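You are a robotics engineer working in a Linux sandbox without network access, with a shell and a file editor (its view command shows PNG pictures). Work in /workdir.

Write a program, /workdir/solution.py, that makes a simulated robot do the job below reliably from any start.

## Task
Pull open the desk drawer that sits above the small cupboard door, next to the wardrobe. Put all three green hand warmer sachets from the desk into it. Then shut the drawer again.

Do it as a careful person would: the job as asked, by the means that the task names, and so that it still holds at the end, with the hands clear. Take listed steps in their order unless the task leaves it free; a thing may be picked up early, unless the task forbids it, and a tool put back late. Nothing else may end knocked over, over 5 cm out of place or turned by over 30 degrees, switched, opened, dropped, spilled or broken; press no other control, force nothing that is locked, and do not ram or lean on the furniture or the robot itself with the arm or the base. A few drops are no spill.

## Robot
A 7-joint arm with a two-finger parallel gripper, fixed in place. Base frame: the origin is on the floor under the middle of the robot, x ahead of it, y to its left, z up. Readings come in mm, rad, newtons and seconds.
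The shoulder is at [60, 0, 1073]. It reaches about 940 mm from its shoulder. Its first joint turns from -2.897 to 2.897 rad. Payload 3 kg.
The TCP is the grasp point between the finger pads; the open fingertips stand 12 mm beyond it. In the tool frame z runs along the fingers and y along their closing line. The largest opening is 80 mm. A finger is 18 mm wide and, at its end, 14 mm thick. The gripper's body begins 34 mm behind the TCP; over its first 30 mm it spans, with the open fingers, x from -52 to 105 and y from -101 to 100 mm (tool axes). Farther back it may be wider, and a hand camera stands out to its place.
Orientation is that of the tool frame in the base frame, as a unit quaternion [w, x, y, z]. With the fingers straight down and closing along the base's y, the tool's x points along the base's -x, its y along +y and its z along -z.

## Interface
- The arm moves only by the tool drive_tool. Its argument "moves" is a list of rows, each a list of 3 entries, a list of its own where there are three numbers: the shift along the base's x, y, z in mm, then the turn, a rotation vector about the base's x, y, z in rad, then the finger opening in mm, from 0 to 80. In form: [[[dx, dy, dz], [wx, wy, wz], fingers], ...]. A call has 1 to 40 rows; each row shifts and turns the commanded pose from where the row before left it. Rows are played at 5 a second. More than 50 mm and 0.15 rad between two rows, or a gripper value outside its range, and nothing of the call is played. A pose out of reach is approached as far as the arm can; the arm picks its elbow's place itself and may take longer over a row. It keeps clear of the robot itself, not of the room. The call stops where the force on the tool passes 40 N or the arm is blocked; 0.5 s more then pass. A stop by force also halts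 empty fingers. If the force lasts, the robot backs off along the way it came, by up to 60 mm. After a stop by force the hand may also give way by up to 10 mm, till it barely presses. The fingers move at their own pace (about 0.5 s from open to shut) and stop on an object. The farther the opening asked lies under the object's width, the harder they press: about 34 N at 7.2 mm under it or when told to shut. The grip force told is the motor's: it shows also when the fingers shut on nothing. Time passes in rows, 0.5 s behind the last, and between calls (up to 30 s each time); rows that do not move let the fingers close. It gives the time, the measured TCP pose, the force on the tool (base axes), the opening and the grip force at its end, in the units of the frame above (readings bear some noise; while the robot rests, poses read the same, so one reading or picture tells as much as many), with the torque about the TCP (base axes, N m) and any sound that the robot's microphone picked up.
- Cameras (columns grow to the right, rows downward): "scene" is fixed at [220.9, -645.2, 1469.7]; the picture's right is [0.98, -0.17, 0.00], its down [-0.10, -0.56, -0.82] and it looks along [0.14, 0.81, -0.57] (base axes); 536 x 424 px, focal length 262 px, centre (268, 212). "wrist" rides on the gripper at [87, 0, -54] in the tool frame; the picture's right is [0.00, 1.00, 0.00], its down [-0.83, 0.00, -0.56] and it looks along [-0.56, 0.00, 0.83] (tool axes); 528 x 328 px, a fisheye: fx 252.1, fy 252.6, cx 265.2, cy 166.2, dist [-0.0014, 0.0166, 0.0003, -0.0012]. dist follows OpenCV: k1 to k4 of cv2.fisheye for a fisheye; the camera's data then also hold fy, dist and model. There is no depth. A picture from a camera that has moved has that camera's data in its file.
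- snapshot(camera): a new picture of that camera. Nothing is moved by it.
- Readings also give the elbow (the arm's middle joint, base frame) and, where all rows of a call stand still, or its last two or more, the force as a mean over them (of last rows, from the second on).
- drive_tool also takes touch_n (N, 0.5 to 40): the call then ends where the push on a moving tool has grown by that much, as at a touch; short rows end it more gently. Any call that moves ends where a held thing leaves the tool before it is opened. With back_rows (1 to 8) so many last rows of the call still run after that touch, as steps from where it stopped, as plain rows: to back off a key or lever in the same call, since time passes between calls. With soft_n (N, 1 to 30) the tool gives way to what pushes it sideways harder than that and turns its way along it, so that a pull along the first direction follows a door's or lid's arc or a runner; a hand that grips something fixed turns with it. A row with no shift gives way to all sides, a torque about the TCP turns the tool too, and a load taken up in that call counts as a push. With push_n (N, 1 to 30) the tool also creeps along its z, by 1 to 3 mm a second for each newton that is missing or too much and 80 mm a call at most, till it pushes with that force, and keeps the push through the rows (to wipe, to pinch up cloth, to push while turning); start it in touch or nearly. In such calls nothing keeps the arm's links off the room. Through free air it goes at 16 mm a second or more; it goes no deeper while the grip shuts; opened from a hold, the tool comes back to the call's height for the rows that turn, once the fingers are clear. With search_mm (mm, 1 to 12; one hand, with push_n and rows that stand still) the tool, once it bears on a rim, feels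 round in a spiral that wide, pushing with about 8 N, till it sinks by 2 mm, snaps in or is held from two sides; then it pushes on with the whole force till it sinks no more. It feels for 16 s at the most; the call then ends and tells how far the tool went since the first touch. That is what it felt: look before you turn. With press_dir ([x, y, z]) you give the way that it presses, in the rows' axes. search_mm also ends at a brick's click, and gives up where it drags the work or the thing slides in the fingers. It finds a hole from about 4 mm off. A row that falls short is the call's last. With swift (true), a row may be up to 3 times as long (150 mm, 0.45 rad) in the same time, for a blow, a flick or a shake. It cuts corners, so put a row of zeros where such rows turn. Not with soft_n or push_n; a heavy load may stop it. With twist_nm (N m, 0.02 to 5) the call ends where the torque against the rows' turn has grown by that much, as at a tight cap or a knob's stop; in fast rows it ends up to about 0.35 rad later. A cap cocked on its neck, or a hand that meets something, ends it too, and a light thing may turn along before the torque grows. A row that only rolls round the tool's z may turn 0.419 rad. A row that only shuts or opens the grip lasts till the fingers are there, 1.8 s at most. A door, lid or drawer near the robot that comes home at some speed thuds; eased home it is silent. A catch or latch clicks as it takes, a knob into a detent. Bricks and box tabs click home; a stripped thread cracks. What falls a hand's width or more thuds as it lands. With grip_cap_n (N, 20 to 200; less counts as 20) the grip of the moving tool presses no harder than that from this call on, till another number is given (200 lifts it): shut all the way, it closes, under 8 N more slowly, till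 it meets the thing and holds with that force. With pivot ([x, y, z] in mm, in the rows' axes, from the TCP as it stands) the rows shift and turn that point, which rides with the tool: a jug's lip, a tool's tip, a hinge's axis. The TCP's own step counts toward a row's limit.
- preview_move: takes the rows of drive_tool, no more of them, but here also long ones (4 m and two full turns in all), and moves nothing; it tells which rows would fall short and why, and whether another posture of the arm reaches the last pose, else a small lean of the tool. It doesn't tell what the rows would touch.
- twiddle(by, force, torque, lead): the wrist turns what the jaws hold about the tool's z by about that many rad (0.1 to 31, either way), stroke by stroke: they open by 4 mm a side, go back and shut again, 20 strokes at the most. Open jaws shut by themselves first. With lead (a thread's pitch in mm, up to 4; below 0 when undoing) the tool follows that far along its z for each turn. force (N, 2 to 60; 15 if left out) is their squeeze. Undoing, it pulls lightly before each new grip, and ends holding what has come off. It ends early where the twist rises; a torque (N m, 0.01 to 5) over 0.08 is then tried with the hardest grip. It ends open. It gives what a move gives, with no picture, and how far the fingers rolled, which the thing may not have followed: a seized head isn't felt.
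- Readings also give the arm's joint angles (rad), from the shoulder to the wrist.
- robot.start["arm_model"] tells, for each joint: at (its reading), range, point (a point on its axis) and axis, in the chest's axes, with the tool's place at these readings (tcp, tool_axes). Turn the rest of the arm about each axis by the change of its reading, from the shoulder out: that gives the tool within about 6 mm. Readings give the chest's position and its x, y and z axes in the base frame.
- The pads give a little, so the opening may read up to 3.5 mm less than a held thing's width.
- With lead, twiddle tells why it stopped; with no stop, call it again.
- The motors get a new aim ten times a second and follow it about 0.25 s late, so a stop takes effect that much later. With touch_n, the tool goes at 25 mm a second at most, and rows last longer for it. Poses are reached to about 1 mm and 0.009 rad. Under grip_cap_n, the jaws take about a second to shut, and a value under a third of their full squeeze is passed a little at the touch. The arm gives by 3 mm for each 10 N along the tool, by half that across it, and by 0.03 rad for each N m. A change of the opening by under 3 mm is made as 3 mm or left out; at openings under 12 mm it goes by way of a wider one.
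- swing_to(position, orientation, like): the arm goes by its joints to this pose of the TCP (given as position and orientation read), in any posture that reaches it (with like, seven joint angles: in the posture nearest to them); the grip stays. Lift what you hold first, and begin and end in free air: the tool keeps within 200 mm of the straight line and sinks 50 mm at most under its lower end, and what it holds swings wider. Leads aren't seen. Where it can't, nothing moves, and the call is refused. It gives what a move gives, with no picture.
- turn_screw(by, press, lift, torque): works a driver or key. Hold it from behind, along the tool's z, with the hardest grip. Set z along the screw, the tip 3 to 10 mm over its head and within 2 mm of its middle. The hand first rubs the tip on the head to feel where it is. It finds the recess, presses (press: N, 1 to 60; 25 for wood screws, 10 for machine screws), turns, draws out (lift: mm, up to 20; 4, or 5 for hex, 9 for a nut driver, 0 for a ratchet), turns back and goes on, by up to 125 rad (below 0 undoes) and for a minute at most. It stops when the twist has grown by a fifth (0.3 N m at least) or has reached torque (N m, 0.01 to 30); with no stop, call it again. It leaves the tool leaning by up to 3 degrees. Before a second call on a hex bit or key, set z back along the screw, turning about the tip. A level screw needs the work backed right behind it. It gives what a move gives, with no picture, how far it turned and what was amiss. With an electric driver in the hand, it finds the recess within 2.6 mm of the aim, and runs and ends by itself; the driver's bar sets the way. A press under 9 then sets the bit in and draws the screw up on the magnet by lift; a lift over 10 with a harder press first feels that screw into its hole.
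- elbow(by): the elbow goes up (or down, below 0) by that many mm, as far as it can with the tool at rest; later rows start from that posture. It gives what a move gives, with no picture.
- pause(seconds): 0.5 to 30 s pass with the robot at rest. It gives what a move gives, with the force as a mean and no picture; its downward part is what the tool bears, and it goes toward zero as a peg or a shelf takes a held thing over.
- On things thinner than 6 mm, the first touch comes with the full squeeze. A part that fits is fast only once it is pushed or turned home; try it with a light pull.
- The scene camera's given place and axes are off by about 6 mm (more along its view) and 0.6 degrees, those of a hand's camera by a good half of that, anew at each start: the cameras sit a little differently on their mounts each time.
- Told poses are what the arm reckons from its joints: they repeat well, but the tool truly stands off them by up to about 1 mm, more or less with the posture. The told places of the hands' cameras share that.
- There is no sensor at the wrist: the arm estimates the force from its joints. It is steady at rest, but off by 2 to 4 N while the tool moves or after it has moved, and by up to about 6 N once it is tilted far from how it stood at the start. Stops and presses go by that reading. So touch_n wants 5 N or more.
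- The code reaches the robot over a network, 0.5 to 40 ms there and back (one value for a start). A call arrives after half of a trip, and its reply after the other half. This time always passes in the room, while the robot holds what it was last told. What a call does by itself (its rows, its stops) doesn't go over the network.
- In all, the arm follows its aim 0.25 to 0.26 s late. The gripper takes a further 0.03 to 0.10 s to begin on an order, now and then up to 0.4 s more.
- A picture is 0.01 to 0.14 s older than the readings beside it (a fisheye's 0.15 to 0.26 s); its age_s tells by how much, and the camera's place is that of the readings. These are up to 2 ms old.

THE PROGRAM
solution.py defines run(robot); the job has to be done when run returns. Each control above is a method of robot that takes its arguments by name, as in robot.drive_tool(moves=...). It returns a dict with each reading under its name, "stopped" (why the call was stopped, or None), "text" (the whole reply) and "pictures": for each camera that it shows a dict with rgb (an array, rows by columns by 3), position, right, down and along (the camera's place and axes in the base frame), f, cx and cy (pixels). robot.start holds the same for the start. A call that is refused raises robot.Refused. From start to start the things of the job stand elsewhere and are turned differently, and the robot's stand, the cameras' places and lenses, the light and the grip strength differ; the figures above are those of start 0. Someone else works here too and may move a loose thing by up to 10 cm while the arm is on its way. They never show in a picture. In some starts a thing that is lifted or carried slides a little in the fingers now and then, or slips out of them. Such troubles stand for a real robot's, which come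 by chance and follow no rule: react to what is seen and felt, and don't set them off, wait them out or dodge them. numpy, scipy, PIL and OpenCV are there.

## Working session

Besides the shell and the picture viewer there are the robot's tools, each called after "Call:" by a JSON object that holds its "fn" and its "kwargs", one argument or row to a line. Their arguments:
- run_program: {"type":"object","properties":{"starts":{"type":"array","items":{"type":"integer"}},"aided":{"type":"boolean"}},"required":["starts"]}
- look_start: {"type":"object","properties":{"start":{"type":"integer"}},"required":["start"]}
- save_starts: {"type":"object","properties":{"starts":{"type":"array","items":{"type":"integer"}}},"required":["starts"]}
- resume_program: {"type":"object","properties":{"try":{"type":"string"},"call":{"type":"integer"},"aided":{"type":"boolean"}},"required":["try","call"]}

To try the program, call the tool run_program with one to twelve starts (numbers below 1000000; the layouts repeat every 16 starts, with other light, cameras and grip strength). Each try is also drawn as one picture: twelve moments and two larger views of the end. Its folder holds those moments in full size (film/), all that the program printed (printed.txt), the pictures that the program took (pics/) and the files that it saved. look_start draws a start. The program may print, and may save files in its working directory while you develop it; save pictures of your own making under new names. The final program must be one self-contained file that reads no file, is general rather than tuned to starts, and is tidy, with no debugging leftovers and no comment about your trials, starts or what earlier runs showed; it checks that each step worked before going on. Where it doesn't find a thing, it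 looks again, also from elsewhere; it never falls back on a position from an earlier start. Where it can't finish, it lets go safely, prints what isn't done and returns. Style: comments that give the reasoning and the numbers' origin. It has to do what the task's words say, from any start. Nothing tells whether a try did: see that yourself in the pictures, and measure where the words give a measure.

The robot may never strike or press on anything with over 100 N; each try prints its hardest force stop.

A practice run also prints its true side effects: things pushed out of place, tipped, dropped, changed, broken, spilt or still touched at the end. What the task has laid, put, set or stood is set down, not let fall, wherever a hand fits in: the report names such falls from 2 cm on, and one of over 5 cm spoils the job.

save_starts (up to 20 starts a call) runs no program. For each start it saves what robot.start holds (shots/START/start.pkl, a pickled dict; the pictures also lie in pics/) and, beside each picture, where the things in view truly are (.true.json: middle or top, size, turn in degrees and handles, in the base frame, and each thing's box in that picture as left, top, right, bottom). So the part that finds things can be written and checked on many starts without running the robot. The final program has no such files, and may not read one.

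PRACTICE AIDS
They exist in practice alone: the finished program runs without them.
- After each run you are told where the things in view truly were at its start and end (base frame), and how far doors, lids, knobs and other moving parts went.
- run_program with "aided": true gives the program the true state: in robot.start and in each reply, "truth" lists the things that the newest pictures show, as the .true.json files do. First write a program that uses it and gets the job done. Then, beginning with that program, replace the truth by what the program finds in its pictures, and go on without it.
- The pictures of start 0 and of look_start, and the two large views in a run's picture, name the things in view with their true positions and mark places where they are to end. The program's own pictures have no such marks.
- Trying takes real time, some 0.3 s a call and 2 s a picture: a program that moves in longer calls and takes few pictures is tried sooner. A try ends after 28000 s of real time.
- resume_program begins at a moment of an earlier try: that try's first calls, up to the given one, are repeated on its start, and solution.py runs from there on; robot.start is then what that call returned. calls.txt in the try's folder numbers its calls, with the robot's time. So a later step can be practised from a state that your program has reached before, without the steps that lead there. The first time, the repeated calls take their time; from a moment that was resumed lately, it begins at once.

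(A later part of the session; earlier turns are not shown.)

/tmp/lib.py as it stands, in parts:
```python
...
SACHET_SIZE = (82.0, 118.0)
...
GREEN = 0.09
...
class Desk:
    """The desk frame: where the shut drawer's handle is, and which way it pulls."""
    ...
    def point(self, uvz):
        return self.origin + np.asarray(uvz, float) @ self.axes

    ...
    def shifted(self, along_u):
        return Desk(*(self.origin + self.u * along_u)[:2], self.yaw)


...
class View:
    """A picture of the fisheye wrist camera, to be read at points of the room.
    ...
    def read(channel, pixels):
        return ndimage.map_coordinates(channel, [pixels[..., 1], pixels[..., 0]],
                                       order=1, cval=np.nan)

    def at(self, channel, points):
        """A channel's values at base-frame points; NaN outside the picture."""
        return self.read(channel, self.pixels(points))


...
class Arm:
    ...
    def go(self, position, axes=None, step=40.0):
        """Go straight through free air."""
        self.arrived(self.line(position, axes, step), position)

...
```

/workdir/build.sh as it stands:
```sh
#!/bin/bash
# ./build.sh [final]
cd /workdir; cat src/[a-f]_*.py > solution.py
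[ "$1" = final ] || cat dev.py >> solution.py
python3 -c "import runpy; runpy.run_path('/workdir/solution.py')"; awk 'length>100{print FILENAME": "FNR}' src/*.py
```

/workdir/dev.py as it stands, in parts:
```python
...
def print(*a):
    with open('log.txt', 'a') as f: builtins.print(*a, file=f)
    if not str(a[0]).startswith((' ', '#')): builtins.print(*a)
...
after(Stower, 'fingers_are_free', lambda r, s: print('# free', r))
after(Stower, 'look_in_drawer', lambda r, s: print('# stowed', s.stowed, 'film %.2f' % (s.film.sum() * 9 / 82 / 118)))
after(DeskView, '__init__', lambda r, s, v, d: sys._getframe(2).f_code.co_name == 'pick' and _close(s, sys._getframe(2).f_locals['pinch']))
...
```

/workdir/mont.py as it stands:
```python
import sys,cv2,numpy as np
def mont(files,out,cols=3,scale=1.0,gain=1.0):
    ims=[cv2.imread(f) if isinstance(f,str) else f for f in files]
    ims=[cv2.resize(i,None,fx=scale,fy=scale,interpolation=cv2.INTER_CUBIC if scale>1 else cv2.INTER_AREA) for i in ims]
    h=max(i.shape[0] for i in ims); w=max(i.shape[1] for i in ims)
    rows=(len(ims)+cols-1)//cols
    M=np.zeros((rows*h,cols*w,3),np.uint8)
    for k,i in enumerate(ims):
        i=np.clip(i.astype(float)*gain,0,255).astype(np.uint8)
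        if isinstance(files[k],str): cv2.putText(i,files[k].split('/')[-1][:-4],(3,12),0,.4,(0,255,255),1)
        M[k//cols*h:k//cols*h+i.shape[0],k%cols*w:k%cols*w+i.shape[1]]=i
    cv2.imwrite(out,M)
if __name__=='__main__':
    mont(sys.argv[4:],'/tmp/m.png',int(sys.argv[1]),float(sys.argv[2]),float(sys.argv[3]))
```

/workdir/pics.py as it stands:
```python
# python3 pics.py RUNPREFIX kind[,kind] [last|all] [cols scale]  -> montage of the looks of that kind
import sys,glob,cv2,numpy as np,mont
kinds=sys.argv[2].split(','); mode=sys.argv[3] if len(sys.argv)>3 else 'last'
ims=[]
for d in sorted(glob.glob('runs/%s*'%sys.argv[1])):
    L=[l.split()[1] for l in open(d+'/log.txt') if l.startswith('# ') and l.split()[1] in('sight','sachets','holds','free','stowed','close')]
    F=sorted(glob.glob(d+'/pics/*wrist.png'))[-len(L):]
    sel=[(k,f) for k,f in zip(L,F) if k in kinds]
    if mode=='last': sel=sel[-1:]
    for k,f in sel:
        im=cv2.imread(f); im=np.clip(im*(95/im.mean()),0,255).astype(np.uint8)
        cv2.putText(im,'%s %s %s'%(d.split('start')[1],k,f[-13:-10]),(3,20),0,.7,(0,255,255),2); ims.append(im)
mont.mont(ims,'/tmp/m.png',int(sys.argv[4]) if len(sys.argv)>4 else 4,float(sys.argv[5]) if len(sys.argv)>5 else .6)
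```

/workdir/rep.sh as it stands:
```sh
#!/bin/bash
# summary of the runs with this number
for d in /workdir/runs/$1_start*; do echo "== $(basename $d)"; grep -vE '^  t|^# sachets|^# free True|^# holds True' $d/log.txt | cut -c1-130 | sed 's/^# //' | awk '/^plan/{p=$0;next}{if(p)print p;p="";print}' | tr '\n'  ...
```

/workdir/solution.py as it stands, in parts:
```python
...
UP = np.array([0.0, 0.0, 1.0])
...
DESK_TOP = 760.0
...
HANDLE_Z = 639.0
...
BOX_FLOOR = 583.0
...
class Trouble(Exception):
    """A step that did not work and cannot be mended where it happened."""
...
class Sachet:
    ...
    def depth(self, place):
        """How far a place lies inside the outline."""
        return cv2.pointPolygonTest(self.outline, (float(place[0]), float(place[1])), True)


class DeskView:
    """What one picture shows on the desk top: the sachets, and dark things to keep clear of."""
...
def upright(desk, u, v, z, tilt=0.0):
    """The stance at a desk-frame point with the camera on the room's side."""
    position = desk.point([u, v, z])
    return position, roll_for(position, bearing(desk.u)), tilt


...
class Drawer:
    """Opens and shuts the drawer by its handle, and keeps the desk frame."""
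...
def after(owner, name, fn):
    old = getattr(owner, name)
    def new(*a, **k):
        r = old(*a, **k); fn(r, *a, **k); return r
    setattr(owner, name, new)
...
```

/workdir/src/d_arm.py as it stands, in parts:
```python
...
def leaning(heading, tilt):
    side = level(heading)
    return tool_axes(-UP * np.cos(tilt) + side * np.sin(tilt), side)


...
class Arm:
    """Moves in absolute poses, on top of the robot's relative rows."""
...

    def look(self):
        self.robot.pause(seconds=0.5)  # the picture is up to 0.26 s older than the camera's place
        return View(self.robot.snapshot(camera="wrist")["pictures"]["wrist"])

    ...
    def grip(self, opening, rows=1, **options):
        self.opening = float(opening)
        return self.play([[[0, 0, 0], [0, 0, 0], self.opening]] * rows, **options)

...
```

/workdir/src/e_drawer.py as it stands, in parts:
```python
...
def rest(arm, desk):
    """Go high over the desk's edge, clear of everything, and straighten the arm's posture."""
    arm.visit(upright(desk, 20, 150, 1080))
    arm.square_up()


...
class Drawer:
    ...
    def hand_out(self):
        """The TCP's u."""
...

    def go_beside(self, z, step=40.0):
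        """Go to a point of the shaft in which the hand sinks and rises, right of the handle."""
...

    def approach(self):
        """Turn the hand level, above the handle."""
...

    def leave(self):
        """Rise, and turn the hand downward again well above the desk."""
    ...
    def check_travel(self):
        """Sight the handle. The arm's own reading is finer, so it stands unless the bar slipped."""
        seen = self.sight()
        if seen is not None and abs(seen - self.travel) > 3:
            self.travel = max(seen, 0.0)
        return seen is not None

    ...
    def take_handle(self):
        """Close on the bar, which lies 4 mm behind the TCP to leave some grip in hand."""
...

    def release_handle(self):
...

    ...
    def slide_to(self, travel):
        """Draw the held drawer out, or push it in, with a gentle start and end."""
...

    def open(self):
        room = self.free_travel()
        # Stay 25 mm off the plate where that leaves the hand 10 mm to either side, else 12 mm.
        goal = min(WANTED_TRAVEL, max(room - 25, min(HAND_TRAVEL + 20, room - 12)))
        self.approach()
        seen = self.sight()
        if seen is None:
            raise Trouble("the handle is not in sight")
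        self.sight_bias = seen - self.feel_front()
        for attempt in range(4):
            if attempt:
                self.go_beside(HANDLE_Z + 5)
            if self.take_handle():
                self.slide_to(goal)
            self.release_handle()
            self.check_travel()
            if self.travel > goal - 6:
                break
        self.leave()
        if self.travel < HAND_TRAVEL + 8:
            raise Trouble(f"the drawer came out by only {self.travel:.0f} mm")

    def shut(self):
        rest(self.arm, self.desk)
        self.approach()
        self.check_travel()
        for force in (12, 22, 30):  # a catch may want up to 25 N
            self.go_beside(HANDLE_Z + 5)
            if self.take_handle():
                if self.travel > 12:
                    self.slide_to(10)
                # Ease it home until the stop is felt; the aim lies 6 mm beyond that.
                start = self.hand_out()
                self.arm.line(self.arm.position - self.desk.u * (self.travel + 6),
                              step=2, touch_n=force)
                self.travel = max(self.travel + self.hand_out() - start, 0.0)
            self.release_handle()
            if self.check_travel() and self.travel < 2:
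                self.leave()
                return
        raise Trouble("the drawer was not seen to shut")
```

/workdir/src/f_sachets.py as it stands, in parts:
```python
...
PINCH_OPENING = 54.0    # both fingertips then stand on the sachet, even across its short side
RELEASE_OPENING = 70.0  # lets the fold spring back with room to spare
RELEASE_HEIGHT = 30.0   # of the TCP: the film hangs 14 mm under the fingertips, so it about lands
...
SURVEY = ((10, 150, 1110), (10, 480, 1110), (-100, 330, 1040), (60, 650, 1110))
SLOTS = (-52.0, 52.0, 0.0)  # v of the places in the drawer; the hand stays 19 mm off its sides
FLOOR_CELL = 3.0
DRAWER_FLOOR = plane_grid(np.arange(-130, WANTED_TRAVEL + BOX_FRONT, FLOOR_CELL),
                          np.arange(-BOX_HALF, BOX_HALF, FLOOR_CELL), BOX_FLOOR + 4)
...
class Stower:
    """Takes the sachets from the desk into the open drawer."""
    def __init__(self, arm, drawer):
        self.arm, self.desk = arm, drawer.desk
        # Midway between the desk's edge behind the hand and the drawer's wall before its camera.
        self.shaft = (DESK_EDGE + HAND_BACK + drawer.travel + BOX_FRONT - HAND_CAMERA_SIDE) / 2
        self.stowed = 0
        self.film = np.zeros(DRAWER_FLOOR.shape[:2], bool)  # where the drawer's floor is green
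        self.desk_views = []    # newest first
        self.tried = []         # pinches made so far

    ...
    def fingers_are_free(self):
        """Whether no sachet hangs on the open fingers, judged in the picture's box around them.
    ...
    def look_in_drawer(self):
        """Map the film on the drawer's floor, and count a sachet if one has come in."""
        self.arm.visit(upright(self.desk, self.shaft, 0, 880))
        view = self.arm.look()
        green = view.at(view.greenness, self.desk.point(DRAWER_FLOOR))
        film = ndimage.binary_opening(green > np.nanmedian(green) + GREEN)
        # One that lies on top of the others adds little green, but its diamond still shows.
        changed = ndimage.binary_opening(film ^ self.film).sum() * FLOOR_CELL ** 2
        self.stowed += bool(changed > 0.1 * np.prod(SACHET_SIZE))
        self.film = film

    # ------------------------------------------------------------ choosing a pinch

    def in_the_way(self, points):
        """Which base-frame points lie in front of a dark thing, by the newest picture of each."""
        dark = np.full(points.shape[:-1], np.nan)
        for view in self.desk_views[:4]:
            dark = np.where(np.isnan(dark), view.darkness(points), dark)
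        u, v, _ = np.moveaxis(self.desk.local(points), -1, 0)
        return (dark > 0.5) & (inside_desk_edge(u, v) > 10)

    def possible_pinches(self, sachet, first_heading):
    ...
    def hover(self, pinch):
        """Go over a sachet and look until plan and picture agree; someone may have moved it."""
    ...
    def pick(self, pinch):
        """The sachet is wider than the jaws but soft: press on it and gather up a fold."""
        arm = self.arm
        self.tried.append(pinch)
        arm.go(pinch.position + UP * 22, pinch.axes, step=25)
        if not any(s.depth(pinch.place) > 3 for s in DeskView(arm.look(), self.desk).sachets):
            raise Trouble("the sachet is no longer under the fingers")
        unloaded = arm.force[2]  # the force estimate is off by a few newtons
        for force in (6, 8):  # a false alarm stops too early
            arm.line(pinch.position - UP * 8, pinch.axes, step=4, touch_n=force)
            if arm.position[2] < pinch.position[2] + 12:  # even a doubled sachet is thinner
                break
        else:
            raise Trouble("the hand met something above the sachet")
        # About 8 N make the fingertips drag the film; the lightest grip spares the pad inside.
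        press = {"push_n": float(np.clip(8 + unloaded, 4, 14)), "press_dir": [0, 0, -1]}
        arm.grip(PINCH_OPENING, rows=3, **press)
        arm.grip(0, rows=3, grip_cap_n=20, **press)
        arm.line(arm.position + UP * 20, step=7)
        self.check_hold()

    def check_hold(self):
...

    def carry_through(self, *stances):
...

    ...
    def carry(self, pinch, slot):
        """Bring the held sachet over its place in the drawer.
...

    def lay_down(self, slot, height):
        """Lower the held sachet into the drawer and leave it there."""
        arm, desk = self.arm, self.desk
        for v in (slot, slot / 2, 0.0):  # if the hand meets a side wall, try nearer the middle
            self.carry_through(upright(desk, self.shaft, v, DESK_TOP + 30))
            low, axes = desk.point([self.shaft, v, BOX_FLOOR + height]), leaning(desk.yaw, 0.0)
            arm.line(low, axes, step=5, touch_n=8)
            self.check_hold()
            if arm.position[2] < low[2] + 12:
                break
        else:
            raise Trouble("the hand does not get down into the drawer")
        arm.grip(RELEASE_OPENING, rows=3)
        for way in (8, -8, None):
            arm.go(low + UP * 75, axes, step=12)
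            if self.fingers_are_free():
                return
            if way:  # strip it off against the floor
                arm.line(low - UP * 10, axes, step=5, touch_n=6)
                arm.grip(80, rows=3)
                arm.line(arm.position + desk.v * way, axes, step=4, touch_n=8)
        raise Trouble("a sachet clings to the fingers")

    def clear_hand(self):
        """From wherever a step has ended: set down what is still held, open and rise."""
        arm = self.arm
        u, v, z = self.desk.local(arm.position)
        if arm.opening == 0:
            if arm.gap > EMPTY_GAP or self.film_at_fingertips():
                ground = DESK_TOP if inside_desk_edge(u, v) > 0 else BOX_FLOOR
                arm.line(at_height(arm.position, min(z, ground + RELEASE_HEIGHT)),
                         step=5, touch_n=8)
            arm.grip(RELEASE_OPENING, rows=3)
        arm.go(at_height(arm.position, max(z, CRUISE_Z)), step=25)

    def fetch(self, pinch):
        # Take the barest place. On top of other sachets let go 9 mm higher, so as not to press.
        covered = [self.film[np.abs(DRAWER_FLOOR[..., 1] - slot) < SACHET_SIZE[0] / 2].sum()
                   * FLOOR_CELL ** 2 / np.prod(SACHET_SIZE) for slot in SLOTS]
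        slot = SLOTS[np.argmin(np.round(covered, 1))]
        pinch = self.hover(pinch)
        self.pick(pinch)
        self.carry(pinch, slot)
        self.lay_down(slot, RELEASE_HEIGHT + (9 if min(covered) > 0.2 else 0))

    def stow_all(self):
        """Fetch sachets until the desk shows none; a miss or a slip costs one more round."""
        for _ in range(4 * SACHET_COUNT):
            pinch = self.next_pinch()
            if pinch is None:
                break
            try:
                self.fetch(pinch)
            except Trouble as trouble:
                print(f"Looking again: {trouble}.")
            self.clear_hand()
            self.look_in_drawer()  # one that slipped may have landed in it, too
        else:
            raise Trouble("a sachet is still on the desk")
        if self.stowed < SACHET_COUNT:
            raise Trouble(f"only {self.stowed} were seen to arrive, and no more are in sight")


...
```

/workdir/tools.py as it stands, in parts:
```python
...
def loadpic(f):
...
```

Call:
{"fn": "run_program", "kwargs": {
  "starts": [37,40,44,46,47,49]
}}

```text
start 37: the program ran to its end; ended at 230 s after 147 calls; force stops 0; side effects: none; picture: runs/012_start37/film.png
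truly, at the start (base frame, mm): desk drawer middle [603.0, -251.0, 622.0], slid to 0.0 (shut 0.0, open 360.0); hand warmer sachet middle [558.0, -100.0, 763.0], turned 144.0 degrees; hand warmer sachet middle [531.0, 187.0, 763.0], turned -72.0 degrees; hand warmer sachet middle [688.0, 132.0, 763.0], turned 109.0 degrees
truly, at the end (base frame, mm): desk drawer middle [603.0, -251.0, 622.0], slid to -0.0 (shut 0.0, open 360.0)
truly, parts that move: desk drawer slides from 0 (shut) to 360 (open) mm: 0 at the start, 0 to 244.6 on the way, -0 at the end; desk cupboard door turns from 0 (shut) to 88 (open) degrees: 0 at the start, 0 to 0 on the way, 0 at the end

start 40: the program ran to its end; ended at 253 s after 162 calls; force stops 0; side effects: none; picture: runs/012_start40/film.png
truly, at the start (base frame, mm): desk drawer middle [803.0, -302.0, 622.0], slid to 0.0 (shut 0.0, open 360.0); hand warmer sachet middle [684.0, -162.0, 763.0], turned 178.0 degrees; hand warmer sachet middle [811.0, 138.0, 763.0], turned 138.0 degrees; hand warmer sachet middle [879.0, -150.0, 763.0], turned -167.0 degrees
truly, at the end (base frame, mm): desk drawer middle [803.0, -302.0, 622.0], slid to -0.0 (shut 0.0, open 360.0)
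truly, parts that move: desk drawer slides from 0 (shut) to 360 (open) mm: 0 at the start, 0 to 257.3 on the way, -0 at the end; desk cupboard door turns from 0 (shut) to 88 (open) degrees: 0 at the start, 0 to 0 on the way, 0 at the end
Looking again: the sachet is no longer under the fingers.
Looking again: the sachet is not between the fingers.

start 44: the program ran to its end; ended at 242 s after 161 calls; force stops 1, the hardest at 40 N; side effects: none; picture: runs/012_start44/film.png
truly, at the start (base frame, mm): desk drawer middle [803.0, -302.0, 622.0], slid to 0.0 (shut 0.0, open 360.0); hand warmer sachet middle [667.0, -96.0, 763.0], turned 151.0 degrees; hand warmer sachet middle [736.0, 93.0, 763.0], turned 35.0 degrees; hand warmer sachet middle [837.0, -174.0, 763.0], turned -45.0 degrees
truly, at the end (base frame, mm): desk drawer middle [803.0, -302.0, 622.0], slid to -0.0 (shut 0.0, open 360.0)
truly, parts that move: desk drawer slides from 0 (shut) to 360 (open) mm: 0 at the start, 0 to 256.6 on the way, -0 at the end; desk cupboard door turns from 0 (shut) to 88 (open) degrees: 0 at the start, 0 to 0 on the way, 0 at the end
Looking again: the sachet is no longer under the fingers.

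start 46: the program ran to its end; ended at 220 s after 146 calls; force stops 0; side effects: none; picture: runs/012_start46/film.png
truly, at the start (base frame, mm): desk drawer middle [803.0, -302.0, 622.0], slid to 0.0 (shut 0.0, open 360.0); hand warmer sachet middle [699.0, -168.0, 763.0], turned -113.0 degrees; hand warmer sachet middle [650.0, 262.0, 763.0], turned 37.0 degrees; hand warmer sachet middle [796.0, -23.0, 763.0], turned 79.0 degrees
truly, at the end (base frame, mm): desk drawer middle [803.0, -302.0, 622.0], slid to -0.0 (shut 0.0, open 360.0)
truly, parts that move: desk drawer slides from 0 (shut) to 360 (open) mm: 0 at the start, 0 to 256.7 on the way, -0 at the end; desk cupboard door turns from 0 (shut) to 88 (open) degrees: 0 at the start, 0 to 0 on the way, 0 at the end

start 47: the program ran to its end; ended at 241 s after 161 calls; force stops 0; side effects: none; picture: runs/012_start47/film.png
truly, at the start (base frame, mm): desk drawer middle [603.0, -252.0, 622.0], slid to 0.0 (shut 0.0, open 360.0); hand warmer sachet middle [492.0, -157.0, 763.0], turned -43.0 degrees; hand warmer sachet middle [536.0, 144.0, 763.0], turned 16.0 degrees; hand warmer sachet middle [781.0, -139.0, 763.0], turned -1.0 degrees; first wardrobe door middle [389.0, -687.0, 1337.0], turned to 0.0 degrees (shut 0.0, open 88.0)
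truly, at the end (base frame, mm): desk drawer middle [603.0, -252.0, 622.0], slid to -0.0 (shut 0.0, open 360.0)
truly, parts that move: desk drawer slides from 0 (shut) to 360 (open) mm: 0 at the start, 0 to 239.8 on the way, -0 at the end; first wardrobe door turns from 0 (shut) to 88 (open) degrees: 0 at the start, 0 to 0 on the way, 0 at the end; desk cupboard door turns from 0 (shut) to 88 (open) degrees: 0 at the start, 0 to 0 on the way, 0 at the end
Looking again: the sachet is no longer under the fingers.

start 49: the program ran to its end; ended at 242 s after 150 calls; force stops 0; side effects: none; picture: runs/012_start49/film.png
truly, at the start (base frame, mm): desk drawer middle [745.0, 390.0, 622.0], slid to 0.0 (shut 0.0, open 360.0); hand warmer sachet middle [624.0, 326.0, 763.0], turned -31.0 degrees; hand warmer sachet middle [338.0, 586.0, 763.0], turned 44.0 degrees; hand warmer sachet middle [732.0, 574.0, 763.0], turned 72.0 degrees
truly, at the end (base frame, mm): desk drawer middle [745.0, 390.0, 622.0], slid to 0.1 (shut 0.0, open 360.0)
truly, parts that move: desk drawer slides from 0 (shut) to 360 (open) mm: 0 at the start, 0 to 257 on the way, 0.1 at the end; desk cupboard door turns from 0 (shut) to 88 (open) degrees: 0 at the start, 0 to 0 on the way, 0 at the end
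```

```bash
cd /workdir; ./rep.sh 012 | sed -E 's/desk \[[^|]*\|//; s/\|sight [^|]*//g; s/ roll [-0-9.]+//g'; python3 pics.py 012 stowed last 6 0.5; grep -B5 -A3 'passed its limit' runs/012_start44/log.txt | cut -c1-100
```

```text
== 012_start37
sight -1.0 0.0|felt 1.6|plan [-172. 158.] off [-5. 7.] skew 1 tilt 0 stretch 436 dark 0|close [39, -225]|stowed 1 film 0.6|plan [-143. 442.] off [-8. 3.] skew -0 tilt 0 stretch 440 dark 0|close [-108, -107, 38]|stowed 2 film 1.2|plan [-300. 388.] off [-8. 3.] skew -0 tilt 0 stretch 572 dark 0|close [38]|stowed 3 film 1.3|
  t217.0 shut p [ -3.7   2.4 639. ] F [12.  9.  0.] g 10.9 q [-0.91  1.13 -0.18  2.03  1.54  1.59 -1.48]  ['heard: click']
== 012_start40
sight -1.0 0.0|felt 2.0|plan [-96. 138.] off [ 0. -8.] skew 0 tilt 0 stretch 568 dark 0|close [-153, -13]|Looking again: the sachet is no longer under the fingers.|stowed 0 film 0.0|plan [-148. 179.] off [ 0. -8.] skew -2 tilt 0 stretch 610 dark 5|close [-91, 41]|Looking again: the sachet is not between the fingers.|stowed 1 film 0.3|plan [-289. 156.] off [6. 6.] skew 30 tilt 36 stretch 667 dark 0|close [37]|stowed 2 film 0.9|plan [-221. 443.] off [ 8. -2.] skew -30 tilt 0 stretch 677 dark 7|close [36]|stowed 3 film 1.3|
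== 012_start44
sight -3.0 0.0|felt -5.3|plan [-78. 203.] off [-4. 7.] skew 1 tilt 0 stretch 537 dark 0|close [-137, -132, 41]|stowed 1 film 0.6|plan [-250. 128.] off [14. -5.] skew 30 tilt 0 stretch 702 dark 0|close [-29]|Looking again: the sachet is no longer under the fingers.|stowed 1 film 0.6|plan [-214. 198.] off [-6. 6.] skew 0 tilt 0 stretch 672 dark 0|close [41, -140]|stowed 2 film 0.9|plan [-147. 395.] off [-12. -16.] skew 0 tilt 0 stretch 609 dark 1|close [40]|stowed 3 film 1.7|
  t121.5 pick p [-219.4  205.1  775.6] F [-1.  1.  3.] g 1.9 q [-0.17  1.05  0.06  1.21 -0.06  0.89 -0.89] stopped in row 3: the force on the tool passed its limit at 40 N (the readings are from af 
== 012_start46
sight -4.5 0.0|felt 1.4|plan [-115. 133.] off [-7. -3.] skew 0 tilt 0 stretch 592 dark 0|close [-119, 39]|stowed 1 film 0.6|plan [-211. 278.] off [-8. -1.] skew -0 tilt 0 stretch 667 dark 0|close [39]|stowed 2 film 1.3|plan [-64. 560.] off [-5. -6.] skew -0 tilt 0 stretch 568 dark 0|close [39]|stowed 3 film 1.4|
== 012_start47
sight 6.5 0.0|felt -1.5|plan [-107. 98.] off [-5. 6.] skew 0 tilt 0 stretch 389 dark 0|close [-256, -24]|Looking again: the sachet is no longer under the fingers.|stowed 0 film 0.0|plan [-150. 177.] off [-5. 6.] skew 0 tilt 0 stretch 411 dark 0|close [-213, 43, -158]|stowed 1 film 0.6|plan [-392. 113.] off [ 4. 14.] skew 75 tilt 0 stretch 646 dark 5|close [35]|stowed 2 film 1.2|plan [-151. 402.] off [2. 8.] skew 0 tilt 0 stretch 423 dark 0|close [42]|stowed 3 film 1.4|
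  t228.4 shut p [ -4.    0.1 638.7] F [10.  2.  2.] g 11.0 q [-0.89  1.13 -0.2   2.01  1.55  1.61 -1.48]  ['heard: click']
== 012_start49
sight -3.2 0.0|felt 1.2|plan [-86. 42.] off [-8. 2.] skew -0 tilt 0 stretch 580 dark 1|close [38]|stowed 1 film 0.5|plan [-332. 141.] off [15. 18.] skew 45 tilt 36 stretch 691 dark 1|close [33]|stowed 2 film 1.2|plan [-63. 431.] off [0. 8.] skew 2 tilt 0 stretch 570 dark 0|close [37]|stowed 3 film 1.4|
# plan [-214.  198.] off [-6.  6.] skew 0 roll -0.92 tilt 0 stretch 672 dark 0
  t114.2 pick p [-218.7  203.   797.3] F [-1. -1.  1.] g 55.6 q [-0.17  1.    0.06  1.23 -0.06  0.91
# close [41, -140]
  t117.5 pick p [-219.8  203.2  775.1] F [-1.  1.  2.] g 52.6 q [-0.17  1.05  0.06  1.2  -0.07  0.89
  t118.6 pick p [-219.8  203.2  774.7] F [-0.  1.  8.] g 52.6 q [-0.17  1.05  0.06  1.2  -0.07  0.89
  t121.5 pick p [-219.4  205.1  775.6] F [-1.  1.  3.] g 1.9 q [-0.17  1.05  0.06  1.21 -0.06  0.89 
  t122.6 pick p [-219.7  204.3  794.7] F [-1.  0.  0.] g 1.9 q [-0.17  1.01  0.06  1.23 -0.06  0.91 
  t124.2 carry p [-186.1  203.8  854.6] F [ 0. -1.  0.] g 1.8 q [-0.18  0.79  0.06  1.46 -0.06  0.89
# holds True 1.8
```

View /tmp/m.png

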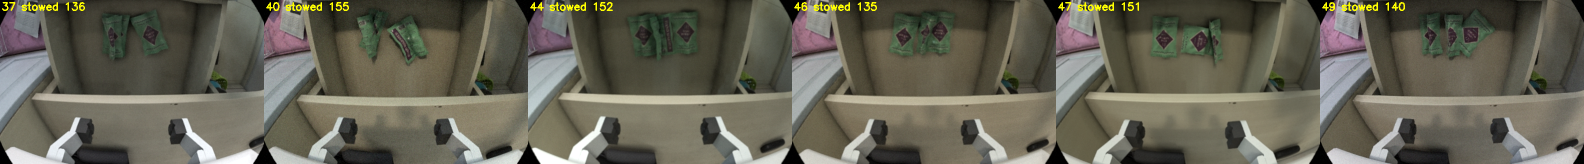

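```bash
cd /workdir && grep -B7 'not between' runs/012_start40/log.txt | cut -c1-170 | sed -E 's/q \[[^]]*\]//'; grep -n 'push_n' runs/012_start44/calls.txt | cut -c1-330 | sed -n 3,4p; python3 - <<'P'
import cv2,mont,numpy as np,glob
f=['runs/012_start37/pics/136_wrist.png','runs/012_start40/pics/155_wrist.png','runs/012_start46/pics/135_wrist.png','runs/012_start47/pics/151_wrist.png']
mont.mont([cv2.imread(x)[0:140,170:360] for x in f],'/tmp/m.png',4,2,2.0)
P
```

```text
  t77.9 pick p [-149.3  171.   776.4] F [-0. -0.  6.] g 2.2   
  t79.1 pick p [-147.6  171.   792. ] F [-0. -0.  1.] g 1.8   
  t80.6 carry p [-186.2  170.8  854.4] F [-2. -1.  1.] g 1.8   
# holds True 1.8
  t86.9 carry p [ 60.7 -51.4 854.4] F [ 0.  0. -0.] g 1.4   
  t88.0 lay_down p [ 60.9 -52.3 789.9] F [-1. -1.  2.] g 1.1   
  t95.8 lay_down p [ 61.2 -52.2 614.2] F [-1. -2. -0.] g 0.0   
Looking again: the sachet is not between the fingers.
```

View /tmp/m.png

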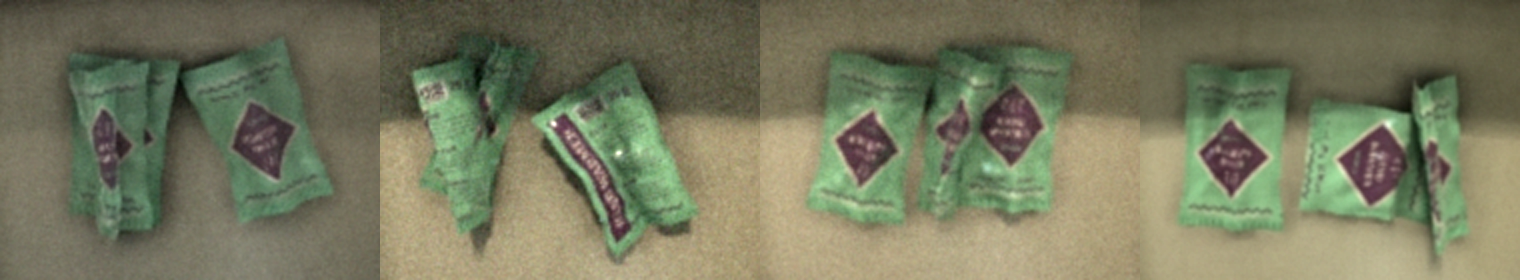

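```bash
cd /workdir && grep -h ' shut p' runs/01*/log.txt | sed -E 's/q \[[^]]*\]//; s/stopped in row.*the c[a-z ]*/STOP /' | cut -c10-100 | tail -9; python3 - <<'P'
s=open('src/f_sachets.py').read()
s=s.replace('''SLOTS = (-52.0, 52.0, 0.0)  # v of the places in the drawer; the hand stays 19 mm off its sides
''','''# Places (v) in the drawer, outermost first; at those the hand stays 19 mm off the side walls.
SLOTS = (-52.0, 52.0, -26.0, 26.0, -13.0, 13.0, 0.0)
''')
s=s.replace('''        self.film = np.zeros(DRAWER_FLOOR.shape[:2], bool)  # where the drawer's floor is green
''','''        self.floor = np.zeros(DRAWER_FLOOR.shape[:2])  # 1 green film, -1 purple print, 0 bare
''')
s=s.replace('''        green = view.at(view.greenness, self.desk.point(DRAWER_FLOOR))
        film = ndimage.binary_opening(green > np.nanmedian(green) + GREEN)
        # One that lies on top of the others adds little green, but its diamond still shows.
        changed = ndimage.binary_opening(film ^ self.film).sum() * FLOOR_CELL ** 2
        self.stowed += bool(changed > 0.1 * np.prod(SACHET_SIZE))
        self.film = film
''','''        green = view.at(view.greenness, self.desk.point(DRAWER_FLOOR))
        green = np.nan_to_num(green - np.nanmedian(green))
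        floor = np.sign(green) * (np.abs(green) > GREEN)
        # One that lies on top of the others covers no more floor, but it changes the pattern.
        changed = ndimage.binary_opening(floor != self.floor).sum() * FLOOR_CELL ** 2
        self.stowed += bool(changed > 0.06 * np.prod(SACHET_SIZE))
        self.floor = floor

    def barest_slot(self):
        """The place in the drawer with least film under the fingers, and the height to let go."""
        under = [np.abs(DRAWER_FLOOR[..., 1] - slot) < PINCH_OPENING / 2 for slot in SLOTS]
        covered = [np.count_nonzero(self.floor[strip]) * FLOOR_CELL ** 2
                   / (PINCH_OPENING * SACHET_SIZE[1]) for strip in under]
        best = np.argmin(np.round(covered, 1))
        # Pressed onto one another the sachets tangle, so allow for one's thickness.
        return SLOTS[best], RELEASE_HEIGHT + (9 if covered[best] > 0.1 else 0)
''')
a=s.index("    def fetch(self, pinch):"); b=s.index("    def stow_all(self):")
s=s[:a]+'''    def fetch(self, pinch):
        slot, height = self.barest_slot()
        pinch = self.hover(pinch)
        self.pick(pinch)
        self.carry(pinch, slot)
        self.lay_down(slot, height)

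'''+s[b:]
open('src/f_sachets.py','w').write(s)
s=open('src/e_drawer.py').read()
s=s.replace("abs(seen - self.travel) > 3","abs(seen - self.travel) > 2").replace("self.travel < 2:","self.travel < 1.5:")
open('src/e_drawer.py','w').write(s)
s=open('dev.py').read().replace("(s.film.sum() * 9 / 82 / 118)","(np.count_nonzero(s.floor) * 9 / 82 / 118), s.barest_slot()")
open('dev.py','w').write(s)
P
cat src/[a-f]_*.py > /tmp/lib.py; cat > t8.py <<'P'
import runpy,glob,re,sys; from tools import *
globals().update(runpy.run_path('/tmp/lib.py'))
for d in sorted(glob.glob('runs/'+sys.argv[1]+'*')):
    T=open(d+'/log.txt').read()
    L=[l.split()[1] for l in T.split('\n') if l.startswith('# ') and l.split()[1] in('sight','sachets','holds','free','stowed','close')]
    F=sorted(glob.glob(d+'/pics/*wrist.png'))[-len(L):]
    desk=Desk(*map(float,re.search(r'# desk \[(.*?)\]',T)[1].split())).shifted(float(re.search(r'# felt (\S+)',T)[1]))
    class A:
        def visit(s,*a):pass
    class D: pass
    D.desk=desk; D.travel=250; a=A(); S=Stower(a,D); o=[]
    for k,f in zip(L,F):
        if k=='stowed':
            a.look=lambda:View(loadpic(f)); old=S.floor; S.look_in_drawer()
            o.append('%d ch%.2f cov%.2f %s'%(S.stowed,ndimage.binary_opening(old!=S.floor).sum()*9/82/118,np.count_nonzero(S.floor)*9/82/118,S.barest_slot()))
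    print(d[-2:],' | '.join(o))
P
python3 t8.py 01
```

```text
shut p [ -3.5   0.2 638.8] F [ 2.  3. -1.] g 11.0  STOP ['heard: click']
shut p [ -3.9   3.  639.5] F [5. 6. 3.] g 11.2  STOP ['heard: click']
shut p [ -4.2   0.3 638.6] F [ 3. -0. -2.] g 10.9  STOP ['heard: click']
shut p [ -3.7   2.4 639. ] F [12.  9.  0.] g 10.9   ['heard: click']
shut p [ -3.7   2.5 639.5] F [2. 3. 2.] g 11.2  STOP ['heard: click']
shut p [ -4.6   0.1 638.9] F [ 1. -1.  0.] g 10.9  STOP ['heard: click']
shut p [ -4.6   0.6 640. ] F [ 0. -1.  1.] g 10.8  STOP ['heard: click']
shut p [ -4.    0.1 638.7] F [10.  2.  2.] g 11.0   ['heard: click']
shut p [ -3.4   0.6 638.8] F [3. 1. 1.] g 11.0  STOP ['heard: click']
32 1 ch0.51 cov0.53 (52.0, 30.0) | 2 ch0.72 cov1.25 (-13.0, 30.0) | 3 ch1.05 cov2.18 (-13.0, 39.0)
41 1 ch0.77 cov0.77 (52.0, 30.0) | 2 ch0.69 cov1.47 (13.0, 39.0) | 3 ch0.29 cov1.61 (13.0, 39.0)
42 1 ch0.86 cov0.87 (52.0, 30.0) | 2 ch0.77 cov1.65 (-52.0, 39.0) | 3 ch0.61 cov1.80 (-52.0, 39.0)
45 1 ch0.78 cov0.79 (52.0, 30.0) | 2 ch0.93 cov1.70 (52.0, 39.0) | 3 ch1.27 cov2.15 (-13.0, 39.0)
33 1 ch0.73 cov0.74 (52.0, 30.0) | 2 ch0.42 cov1.19 (-13.0, 30.0) | 2 ch0.00 cov1.18 (-13.0, 30.0) | 3 ch0.32 cov1.27 (-13.0, 30.0)
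34 1 ch0.85 cov0.86 (52.0, 30.0) | 2 ch0.83 cov1.69 (-13.0, 39.0) | 3 ch0.63 cov1.87 (52.0, 39.0)
35 1 ch0.77 cov0.77 (52.0, 30.0) | 2 ch0.75 cov1.52 (-13.0, 39.0) | 3 ch1.02 cov2.05 (-13.0, 39.0)
36 1 ch0.84 cov0.84 (52.0, 30.0) | 2 ch0.74 cov1.57 (26.0, 39.0) | 3 ch0.20 cov1.64 (26.0, 39.0)
39 1 ch0.78 cov0.79 (52.0, 30.0) | 2 ch1.69 cov2.37 (52.0, 39.0)
43 1 ch0.78 cov0.79 (52.0, 30.0) | 2 ch0.77 cov1.58 (13.0, 30.0) | 3 ch1.43 cov2.30 (26.0, 39.0)
37 1 ch0.71 cov0.72 (52.0, 30.0) | 2 ch0.77 cov1.50 (13.0, 39.0) | 3 ch0.25 cov1.56 (13.0, 39.0)
40 0 ch0.00 cov0.00 (-52.0, 30.0) | 1 ch0.36 cov0.38 (52.0, 30.0) | 2 ch0.75 cov1.14 (-52.0, 39.0) | 3 ch1.16 cov1.51 (-26.0, 39.0)
44 1 ch0.75 cov0.76 (52.0, 30.0) | 1 ch0.00 cov0.77 (52.0, 30.0) | 2 ch0.42 cov1.25 (52.0, 39.0) | 3 ch0.77 cov2.04 (-52.0, 39.0)
46 1 ch0.77 cov0.78 (52.0, 30.0) | 2 ch0.80 cov1.58 (-13.0, 39.0) | 3 ch0.24 cov1.79 (-13.0, 39.0)
47 0 ch0.00 cov0.00 (-52.0, 30.0) | 1 ch0.83 cov0.84 (52.0, 30.0) | 2 ch0.76 cov1.59 (-13.0, 39.0) | 3 ch0.28 cov1.76 (-13.0, 39.0)
49 1 ch0.62 cov0.63 (52.0, 30.0) | 2 ch0.84 cov1.48 (-13.0, 39.0) | 3 ch0.36 cov1.80 (-26.0, 39.0)
```

```bash
cd /workdir && python3 - <<'P'
s=open('src/e_drawer.py').read()
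a=s.index("    def shut(self):")
s=s[:a]+'''    def shut(self):
        rest(self.arm, self.desk)
        self.approach()
        self.check_travel()
        for _ in range(3):
            self.go_beside(HANDLE_Z + 5)
            if self.take_handle():
                if self.travel > 12:
                    self.slide_to(10)
                self.press_home()
            self.release_handle()
            if self.check_travel() and self.travel < 1.5:
                self.leave()
                return
        raise Trouble("the drawer was not seen to shut")


'''
s=s.replace('''    def open(self):''','''    def press_home(self):
        """Ease the held drawer in until its catch clicks, which may take up to 25 N."""
        for force in (12, 20, 28):
            # The arm gives by 0.3 mm a newton, so the aim lies that much, and 3 mm, beyond home.
            start, beyond = self.hand_out(), 0.3 * force + 3
            self.arm.line(self.arm.position - self.desk.u * (self.travel + beyond),
                          step=2, touch_n=force)
            self.travel = max(self.travel + self.hand_out() - start, 0.0)
            if self.arm.heard("click"):
                return

    def open(self):''')
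open('src/e_drawer.py','w').write(s)
s=open('src/d_arm.py').read()
s=s.replace('''    def look(self):''','''    def heard(self, sound):
        """Whether the microphone picked this up during the last call."""
        return any(line.startswith("heard") and sound in line
                   for line in self.reply["text"].splitlines())

    def look(self):''')
open('src/d_arm.py','w').write(s)
P
./build.sh; cat >> solution.py <<'P'
LEANS = ((42, 0.0),)
_pp = Stower.possible_pinches
def pp(self, sachet, first):
    for p, c in _pp(self, sachet, first):
        off = np.linalg.norm(p.place - sachet.centre)
        yield p, c + (30 if self.stowed < 2 and off < (43, 31)[self.stowed] else 0)
Stower.possible_pinches = pp
after(Drawer, 'press_home', lambda r, s: print('# keys', list(s.arm.reply), s.arm.reply.get('heard')))
P
```

```text
(no output)
```

Call:
{"fn": "run_program", "kwargs": {
  "starts": [54,51]
}}

```text
start 54: the program ran to its end; ended at 276 s after 171 calls; force stops 0; side effects: none; picture: runs/013_start54/film.png
truly, at the start (base frame, mm): desk drawer middle [425.0, -781.0, 622.0], slid to 0.0 (shut 0.0, open 360.0); hand warmer sachet middle [362.0, -666.0, 763.0], turned 156.0 degrees; hand warmer sachet middle [655.0, -460.0, 763.0], turned -46.0 degrees; hand warmer sachet middle [715.0, -617.0, 763.0], turned 108.0 degrees
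truly, at the end (base frame, mm): desk drawer middle [425.0, -781.0, 622.0], slid to -0.0 (shut 0.0, open 360.0)
truly, parts that move: desk drawer slides from 0 (shut) to 360 (open) mm: 0 at the start, 0 to 255.8 on the way, -0 at the end; desk cupboard door turns from 0 (shut) to 88 (open) degrees: 0 at the start, 0 to 0 on the way, 0 at the end
Looking again: the sachet is not between the fingers.

start 51: the program ran to its end; ended at 298 s after 171 calls; force stops 0; side effects: none; picture: runs/013_start51/film.png
truly, at the start (base frame, mm): desk drawer middle [803.0, -301.0, 622.0], slid to 0.0 (shut 0.0, open 360.0); hand warmer sachet middle [675.0, -254.0, 763.0], turned 74.0 degrees; hand warmer sachet middle [814.0, 185.0, 763.0], turned -127.0 degrees; hand warmer sachet middle [945.0, 5.0, 763.0], turned -84.0 degrees
truly, at the end (base frame, mm): desk drawer middle [803.0, -301.0, 622.0], slid to -0.0 (shut 0.0, open 360.0)
truly, parts that move: desk drawer slides from 0 (shut) to 360 (open) mm: 0 at the start, 0 to 257 on the way, -0 at the end; desk cupboard door turns from 0 (shut) to 88 (open) degrees: 0 at the start, 0 to 0 on the way, 0 at the end
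Looking again: the sachet is not between the fingers.
```

```bash
cd /workdir && ./rep.sh 013 | sed -E 's/desk \[[^|]*\|//; s/\|sight [^|]*//g; s/ roll [-0-9.]+//g'; grep -h keys runs/013_start54/log.txt; grep -h -B4 'not between' runs/013*/log.txt | sed -E 's/q \[[^]]*\]//' | cut -c1-130; python3 pics.py 013 close,holds,stowed all 8 0.375
```

```text
== 013_start51
sight -1.7 0.0|felt 1.5|plan [-86. 47.] off [42. 12.] skew 0 tilt 42 stretch 455 dark 0|close [13]|Looking again: the sachet is not between the fingers.|stowed 0 film 0.0 (-52.0, 30.0)|plan [-86. 48.] off [42. 12.] skew 0 tilt 42 stretch 455 dark 0|close [13]|stowed 1 film 0.6 (52.0, 30.0)|plan [-356. 305.] off [32. -3.] skew -1 tilt 42 stretch 671 dark 0|close [24, -137]|stowed 2 film 1.3 (26.0, 39.0)|plan [-227. 485.] off [ 8. -1.] skew 46 tilt 42 stretch 591 dark 0|close [33]|stowed 3 film 1.6 (-13.0, 39.0)|keys ['stopped', 'text', 't', 'position', 'orientation', 'wrist_force', 'wrist_torque', 'finger_gap', 'grasp_force', 'joint angl|
  t285.6 press_home p [ -4.4  -0.4 638.5] F [-3. -2. -4.] g 11.1 q [-0.98  1.29  0.17  1.53  1.49  1.27 -1.13] stopped in row 8: the force on the tool changed by as much as was asked; the commanded pos ['heard: click']
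== 013_start54
sight -2.2 0.0|felt -3.7|plan [-92. 39.] off [16. 41.] skew 0 tilt 42 stretch 563 dark 0|close [14]|stowed 1 film 0.7 (52.0, 30.0)|plan [-149. 394.] off [ 0. -32.] skew 1 tilt 42 stretch 674 dark 3|close [-114, 7]|Looking again: the sachet is not between the fingers.|holds False 0.0|stowed 1 film 0.7 (52.0, 30.0)|plan [-159. 305.] off [13. 29.] skew 1 tilt 42 stretch 631 dark 2|close [-109, 28]|stowed 2 film 1.1 (52.0, 39.0)|plan [-306. 324.] off [ 19. -13.] skew -59 tilt 42 stretch 699 dark 2|close [29]|stowed 3 film 1.5 (52.0, 39.0)|keys ['stopped', 'text', 't', 'position', 'orientation', 'wrist_force', 'wrist_torque', 'finger_gap', 'grasp_force', 'joint angl|
  t115.4 carry p [-146.6  270.3  877.1] F [-0. -1. -0.] g 0.0 q [-0.82  0.83  0.    1.33 -0.    0.99  1.02] stopped in row 5: the held thing left the tool; the commanded pose is now the measured one 
  t264.4 press_home p [ -3.4  -0.5 639. ] F [ 3. -1. -2.] g 11.2 q [-1.83  1.42  0.41  1.35  1.31  1.08 -1.02] stopped in row 6: the force on the tool changed by as much as was asked; the commanded pos ['heard: click']
# keys ['stopped', 'text', 't', 'position', 'orientation', 'wrist_force', 'wrist_torque', 'finger_gap', 'grasp_force', 'joint angles', 'elbow', "joints allow a turn about the tool's z of", 'chest position', 'chest axes', 'heard', 'stopped in row 6', 'pictures'] click
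  t57.5 pick p [-36.2  61.8 786.5] F [-1. -2.  0.] g 54.0   
  t58.4 pick p [-37.4  60.9 781. ] F [ 0. -1.  0.] g 54.0   
  t61.3 pick p [-37.3  60.9 780.1] F [ 1. -2.  1.] g 0.0   
  t62.6 pick p [-36.4  61.2 799.3] F [ 1. -4.  0.] g 0.0   
Looking again: the sachet is not between the fingers.
--
  t110.3 pick p [-149.1  353.5  792.2] F [-0. -3. -2.] g 1.4   
  t112.8 carry p [-156.4  360.8  877. ] F [-2.  1. -0.] g 1.4   
# holds True 1.4
  t115.4 carry p [-146.6  270.3  877.1] F [-0. -1. -0.] g 0.0  stopped in row 5: the held thing left the tool; the commanded pose 
Looking again: the sachet is not between the fingers.
```

View /tmp/m.png

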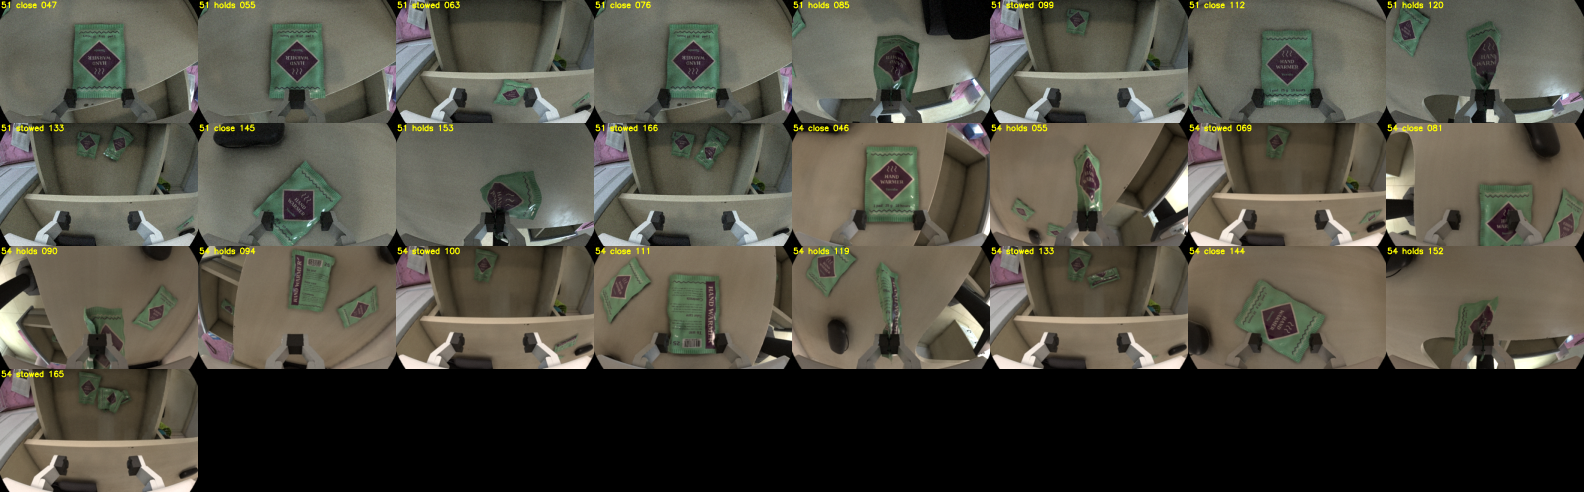

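```bash
cd /workdir && python3 - <<'P'
s=open('src/f_sachets.py').read()
a=s.index("        if not any(s.depth(pinch.place) > 3"); b=s.index("        # About 8 N make")
s=s[:a]+'''        # Two looks at a sachet that lies still agree to 12 mm; the hand hides what is over 22 deep.
        least_depth = np.clip(pinch.sachet.depth(pinch.place) - 12, 3, 22)
        if not any(sachet.depth(pinch.place) > least_depth
                   for sachet in DeskView(arm.look(), self.desk).sachets):
            raise Trouble("the sachet is no longer under the fingers")
        unloaded = arm.force[2]  # the force estimate is off by a few newtons
        for force in (6, 7, 8):  # and so may raise a false alarm on the way down
            arm.line(pinch.position - UP * 8, pinch.axes, step=4, touch_n=force)
            if arm.position[2] < pinch.position[2] + 3:
                break
        if arm.position[2] > pinch.position[2] + 12:  # even a doubled sachet is thinner
            raise Trouble("the hand met something above the sachet")
'''+s[b:]
a=s.index("    def lay_down(self, slot, height):"); b=s.index("    def clear_hand(self):")
s=s[:a]+'''    def lower(self, slot, height):
        """Lower the held sachet to the drawer's floor."""
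        arm, desk = self.arm, self.desk
        for v in (slot, slot / 2, 0.0):  # if the hand meets a side wall, try nearer the middle
            self.carry_through(upright(desk, self.shaft, v, DESK_TOP + 30))
            low = desk.point([self.shaft, v, BOX_FLOOR + height])
            arm.line(low, leaning(desk.yaw, 0.0), step=5, touch_n=8)
            self.check_hold()
            if arm.position[2] < low[2] + 12:
                return
        raise Trouble("the hand does not get down into the drawer")

    def release(self):
        """Open the fingers and see that they come up bare."""
        arm = self.arm
        low, axes = arm.position, arm.axes
        arm.grip(RELEASE_OPENING, rows=3)
        for way in (8, -8, None):
            arm.go(low + UP * 75, axes, step=12)
            if self.fingers_are_free():
                return
            if way:  # strip it off against the floor
                arm.line(low - UP * 10, axes, step=5, touch_n=6)
                arm.grip(80, rows=3)
                arm.line(arm.position + self.desk.v * way, axes, step=4, touch_n=8)
        raise Trouble("a sachet clings to the fingers")

'''+s[b:]
s=s.replace("        self.lay_down(slot, height)\n","        self.lower(slot, height)\n        self.release()\n")
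open('src/f_sachets.py','w').write(s)
s=open('src/d_arm.py').read()
a=s.index('        return any(line.startswith("heard")'); b=s.index("    def look(self):")
s=s[:a]+'        return sound in str(self.reply.get("heard"))\n\n'+s[b:]
open('src/d_arm.py','w').write(s)
P
sed -i 's/(feel_front|pick|shut)/(feel_front|pick|press_home)/' rep.sh
./build.sh; sed -n 128,139p runs/007_start5/calls.txt | cut -c1-140; cat >> solution.py <<'P'
def run(robot):
    arm = Arm(robot); arm.opening = 54.0
    dr = Drawer(arm, Desk(386.97112701,-258.44365729,3.14635832).shifted(-0.73)); dr.travel = 238
    st = Stower(arm, dr)
    try: st.release()
    except Trouble as t: print('T', t)
    st.clear_hand(); st.look_in_drawer()
P
```

```text
128 199.5 s drive_tool
129 201.0 s drive_tool
130 202.3 s drive_tool
131 203.3 s pause
132 203.3 s snapshot
133 204.5 s drive_tool
134 208.0 s drive_tool
135 209.7 s drive_tool
```

```bash
cd /workdir && grep -E ' (16[89]|17[0-8])\.[0-9] s' runs/007_start5/calls.txt
```

```text
106 170.5 s drive_tool
107 171.5 s pause
108 171.5 s snapshot
109 173.2 s drive_tool
110 174.2 s pause
111 174.2 s snapshot
112 176.1 s drive_tool
113 178.0 s drive_tool
```

Call:
{"fn": "resume_program", "kwargs": {
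  "try": "007_start5",
  "call": 109
}}

```text
start 5: the program ran to its end; ended at 182 s after 8 calls; force stops 0; side effects: none; picture: runs/014_start5/film.png
truly, at the start (base frame, mm): desk drawer middle [603.0, -251.0, 622.0], slid to 0.0 (shut 0.0, open 360.0); hand warmer sachet middle [558.0, -100.0, 763.0], turned 144.0 degrees; hand warmer sachet middle [531.0, 187.0, 763.0], turned -72.0 degrees; hand warmer sachet middle [688.0, 132.0, 763.0], turned 109.0 degrees
truly, at the end (base frame, mm): desk drawer middle [365.0, -251.0, 622.0], slid to 237.8 (shut 0.0, open 360.0); hand warmer sachet middle [312.0, -310.0, 590.0]; desk drawer top [411.0, -251.0, 583.0], turned -90.0 degrees; hand warmer sachet middle [321.0, -199.0, 589.0]; hand warmer sachet middle [328.0, -240.0, 600.0]; black joggers middle [752.0, -374.0, 824.0], its own corners (two of the hem, then the upper outer ends) [[663.0, -452.0, 837.0], [640.0, -449.0, 839.0], [862.0, -359.0, 820.0], [850.0, -375.0, 827.0]], the middle of its top edge [829.0, -252.0, 806.0], 23% lying open; grey joggers middle [739.0, -366.0, 781.0], its own corners (two of the hem, then the upper outer ends) [[836.0, -298.0, 800.0], [859.0, -307.0, 804.0], [629.0, -368.0, 776.0], [644.0, -353.0, 784.0]], the middle of its top edge [651.0, -484.0, 776.0], 24% lying open
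truly, parts that move: desk drawer slides from 0 (shut) to 360 (open) mm: 0 at the start, 0 to 237.8 on the way, 237.8 at the end; desk cupboard door turns from 0 (shut) to 88 (open) degrees: 0 at the start, 0 to 0 on the way, 0 at the end
```

```bash
cd /workdir && cut -c1-110 runs/014_start5/log.txt; python3 mont.py 4 0.6 1.6 $(ls runs/014_start5/pics/*wrist.png | tail -4)
```

```text
  t173.2 __init__ p [ 337.  -258.1  601.7] F  g 54.0 q [-0.78  0.92  0.07  2.46  0.22 -0.25 -0.96]  
# desk [ 387.70111872 -258.44017837    3.14635832] room 265.7095288453953
  t174.5 release p [ 50.7   0.6 601.8] F [0. 1. 0.] g 69.8 q [-0.78  0.92  0.07  2.46  0.22 -0.25 -0.96]  
  t176.4 release p [ 50.5   0.5 674.6] F [ 2. -1.  2.] g 69.8 q [-0.76  0.66  0.05  2.61  0.23 -0.14 -0.95]  
# free True
  t180.3 clear_hand p [ 50.9   0.1 960.4] F [1. 1. 1.] g 69.8 q [-0.56 -0.35 -0.21  2.75 -0.1   0.73 -0.68]  
  t181.4 look_in_drawer p [ 50.7   0.4 879.9] F [ 0. -0.  0.] g 69.8 q [-0.52 -0.11 -0.24  2.79 -0.06  0.46 -0
# stowed 1 film 1.77 (26.0, 39.0)
```

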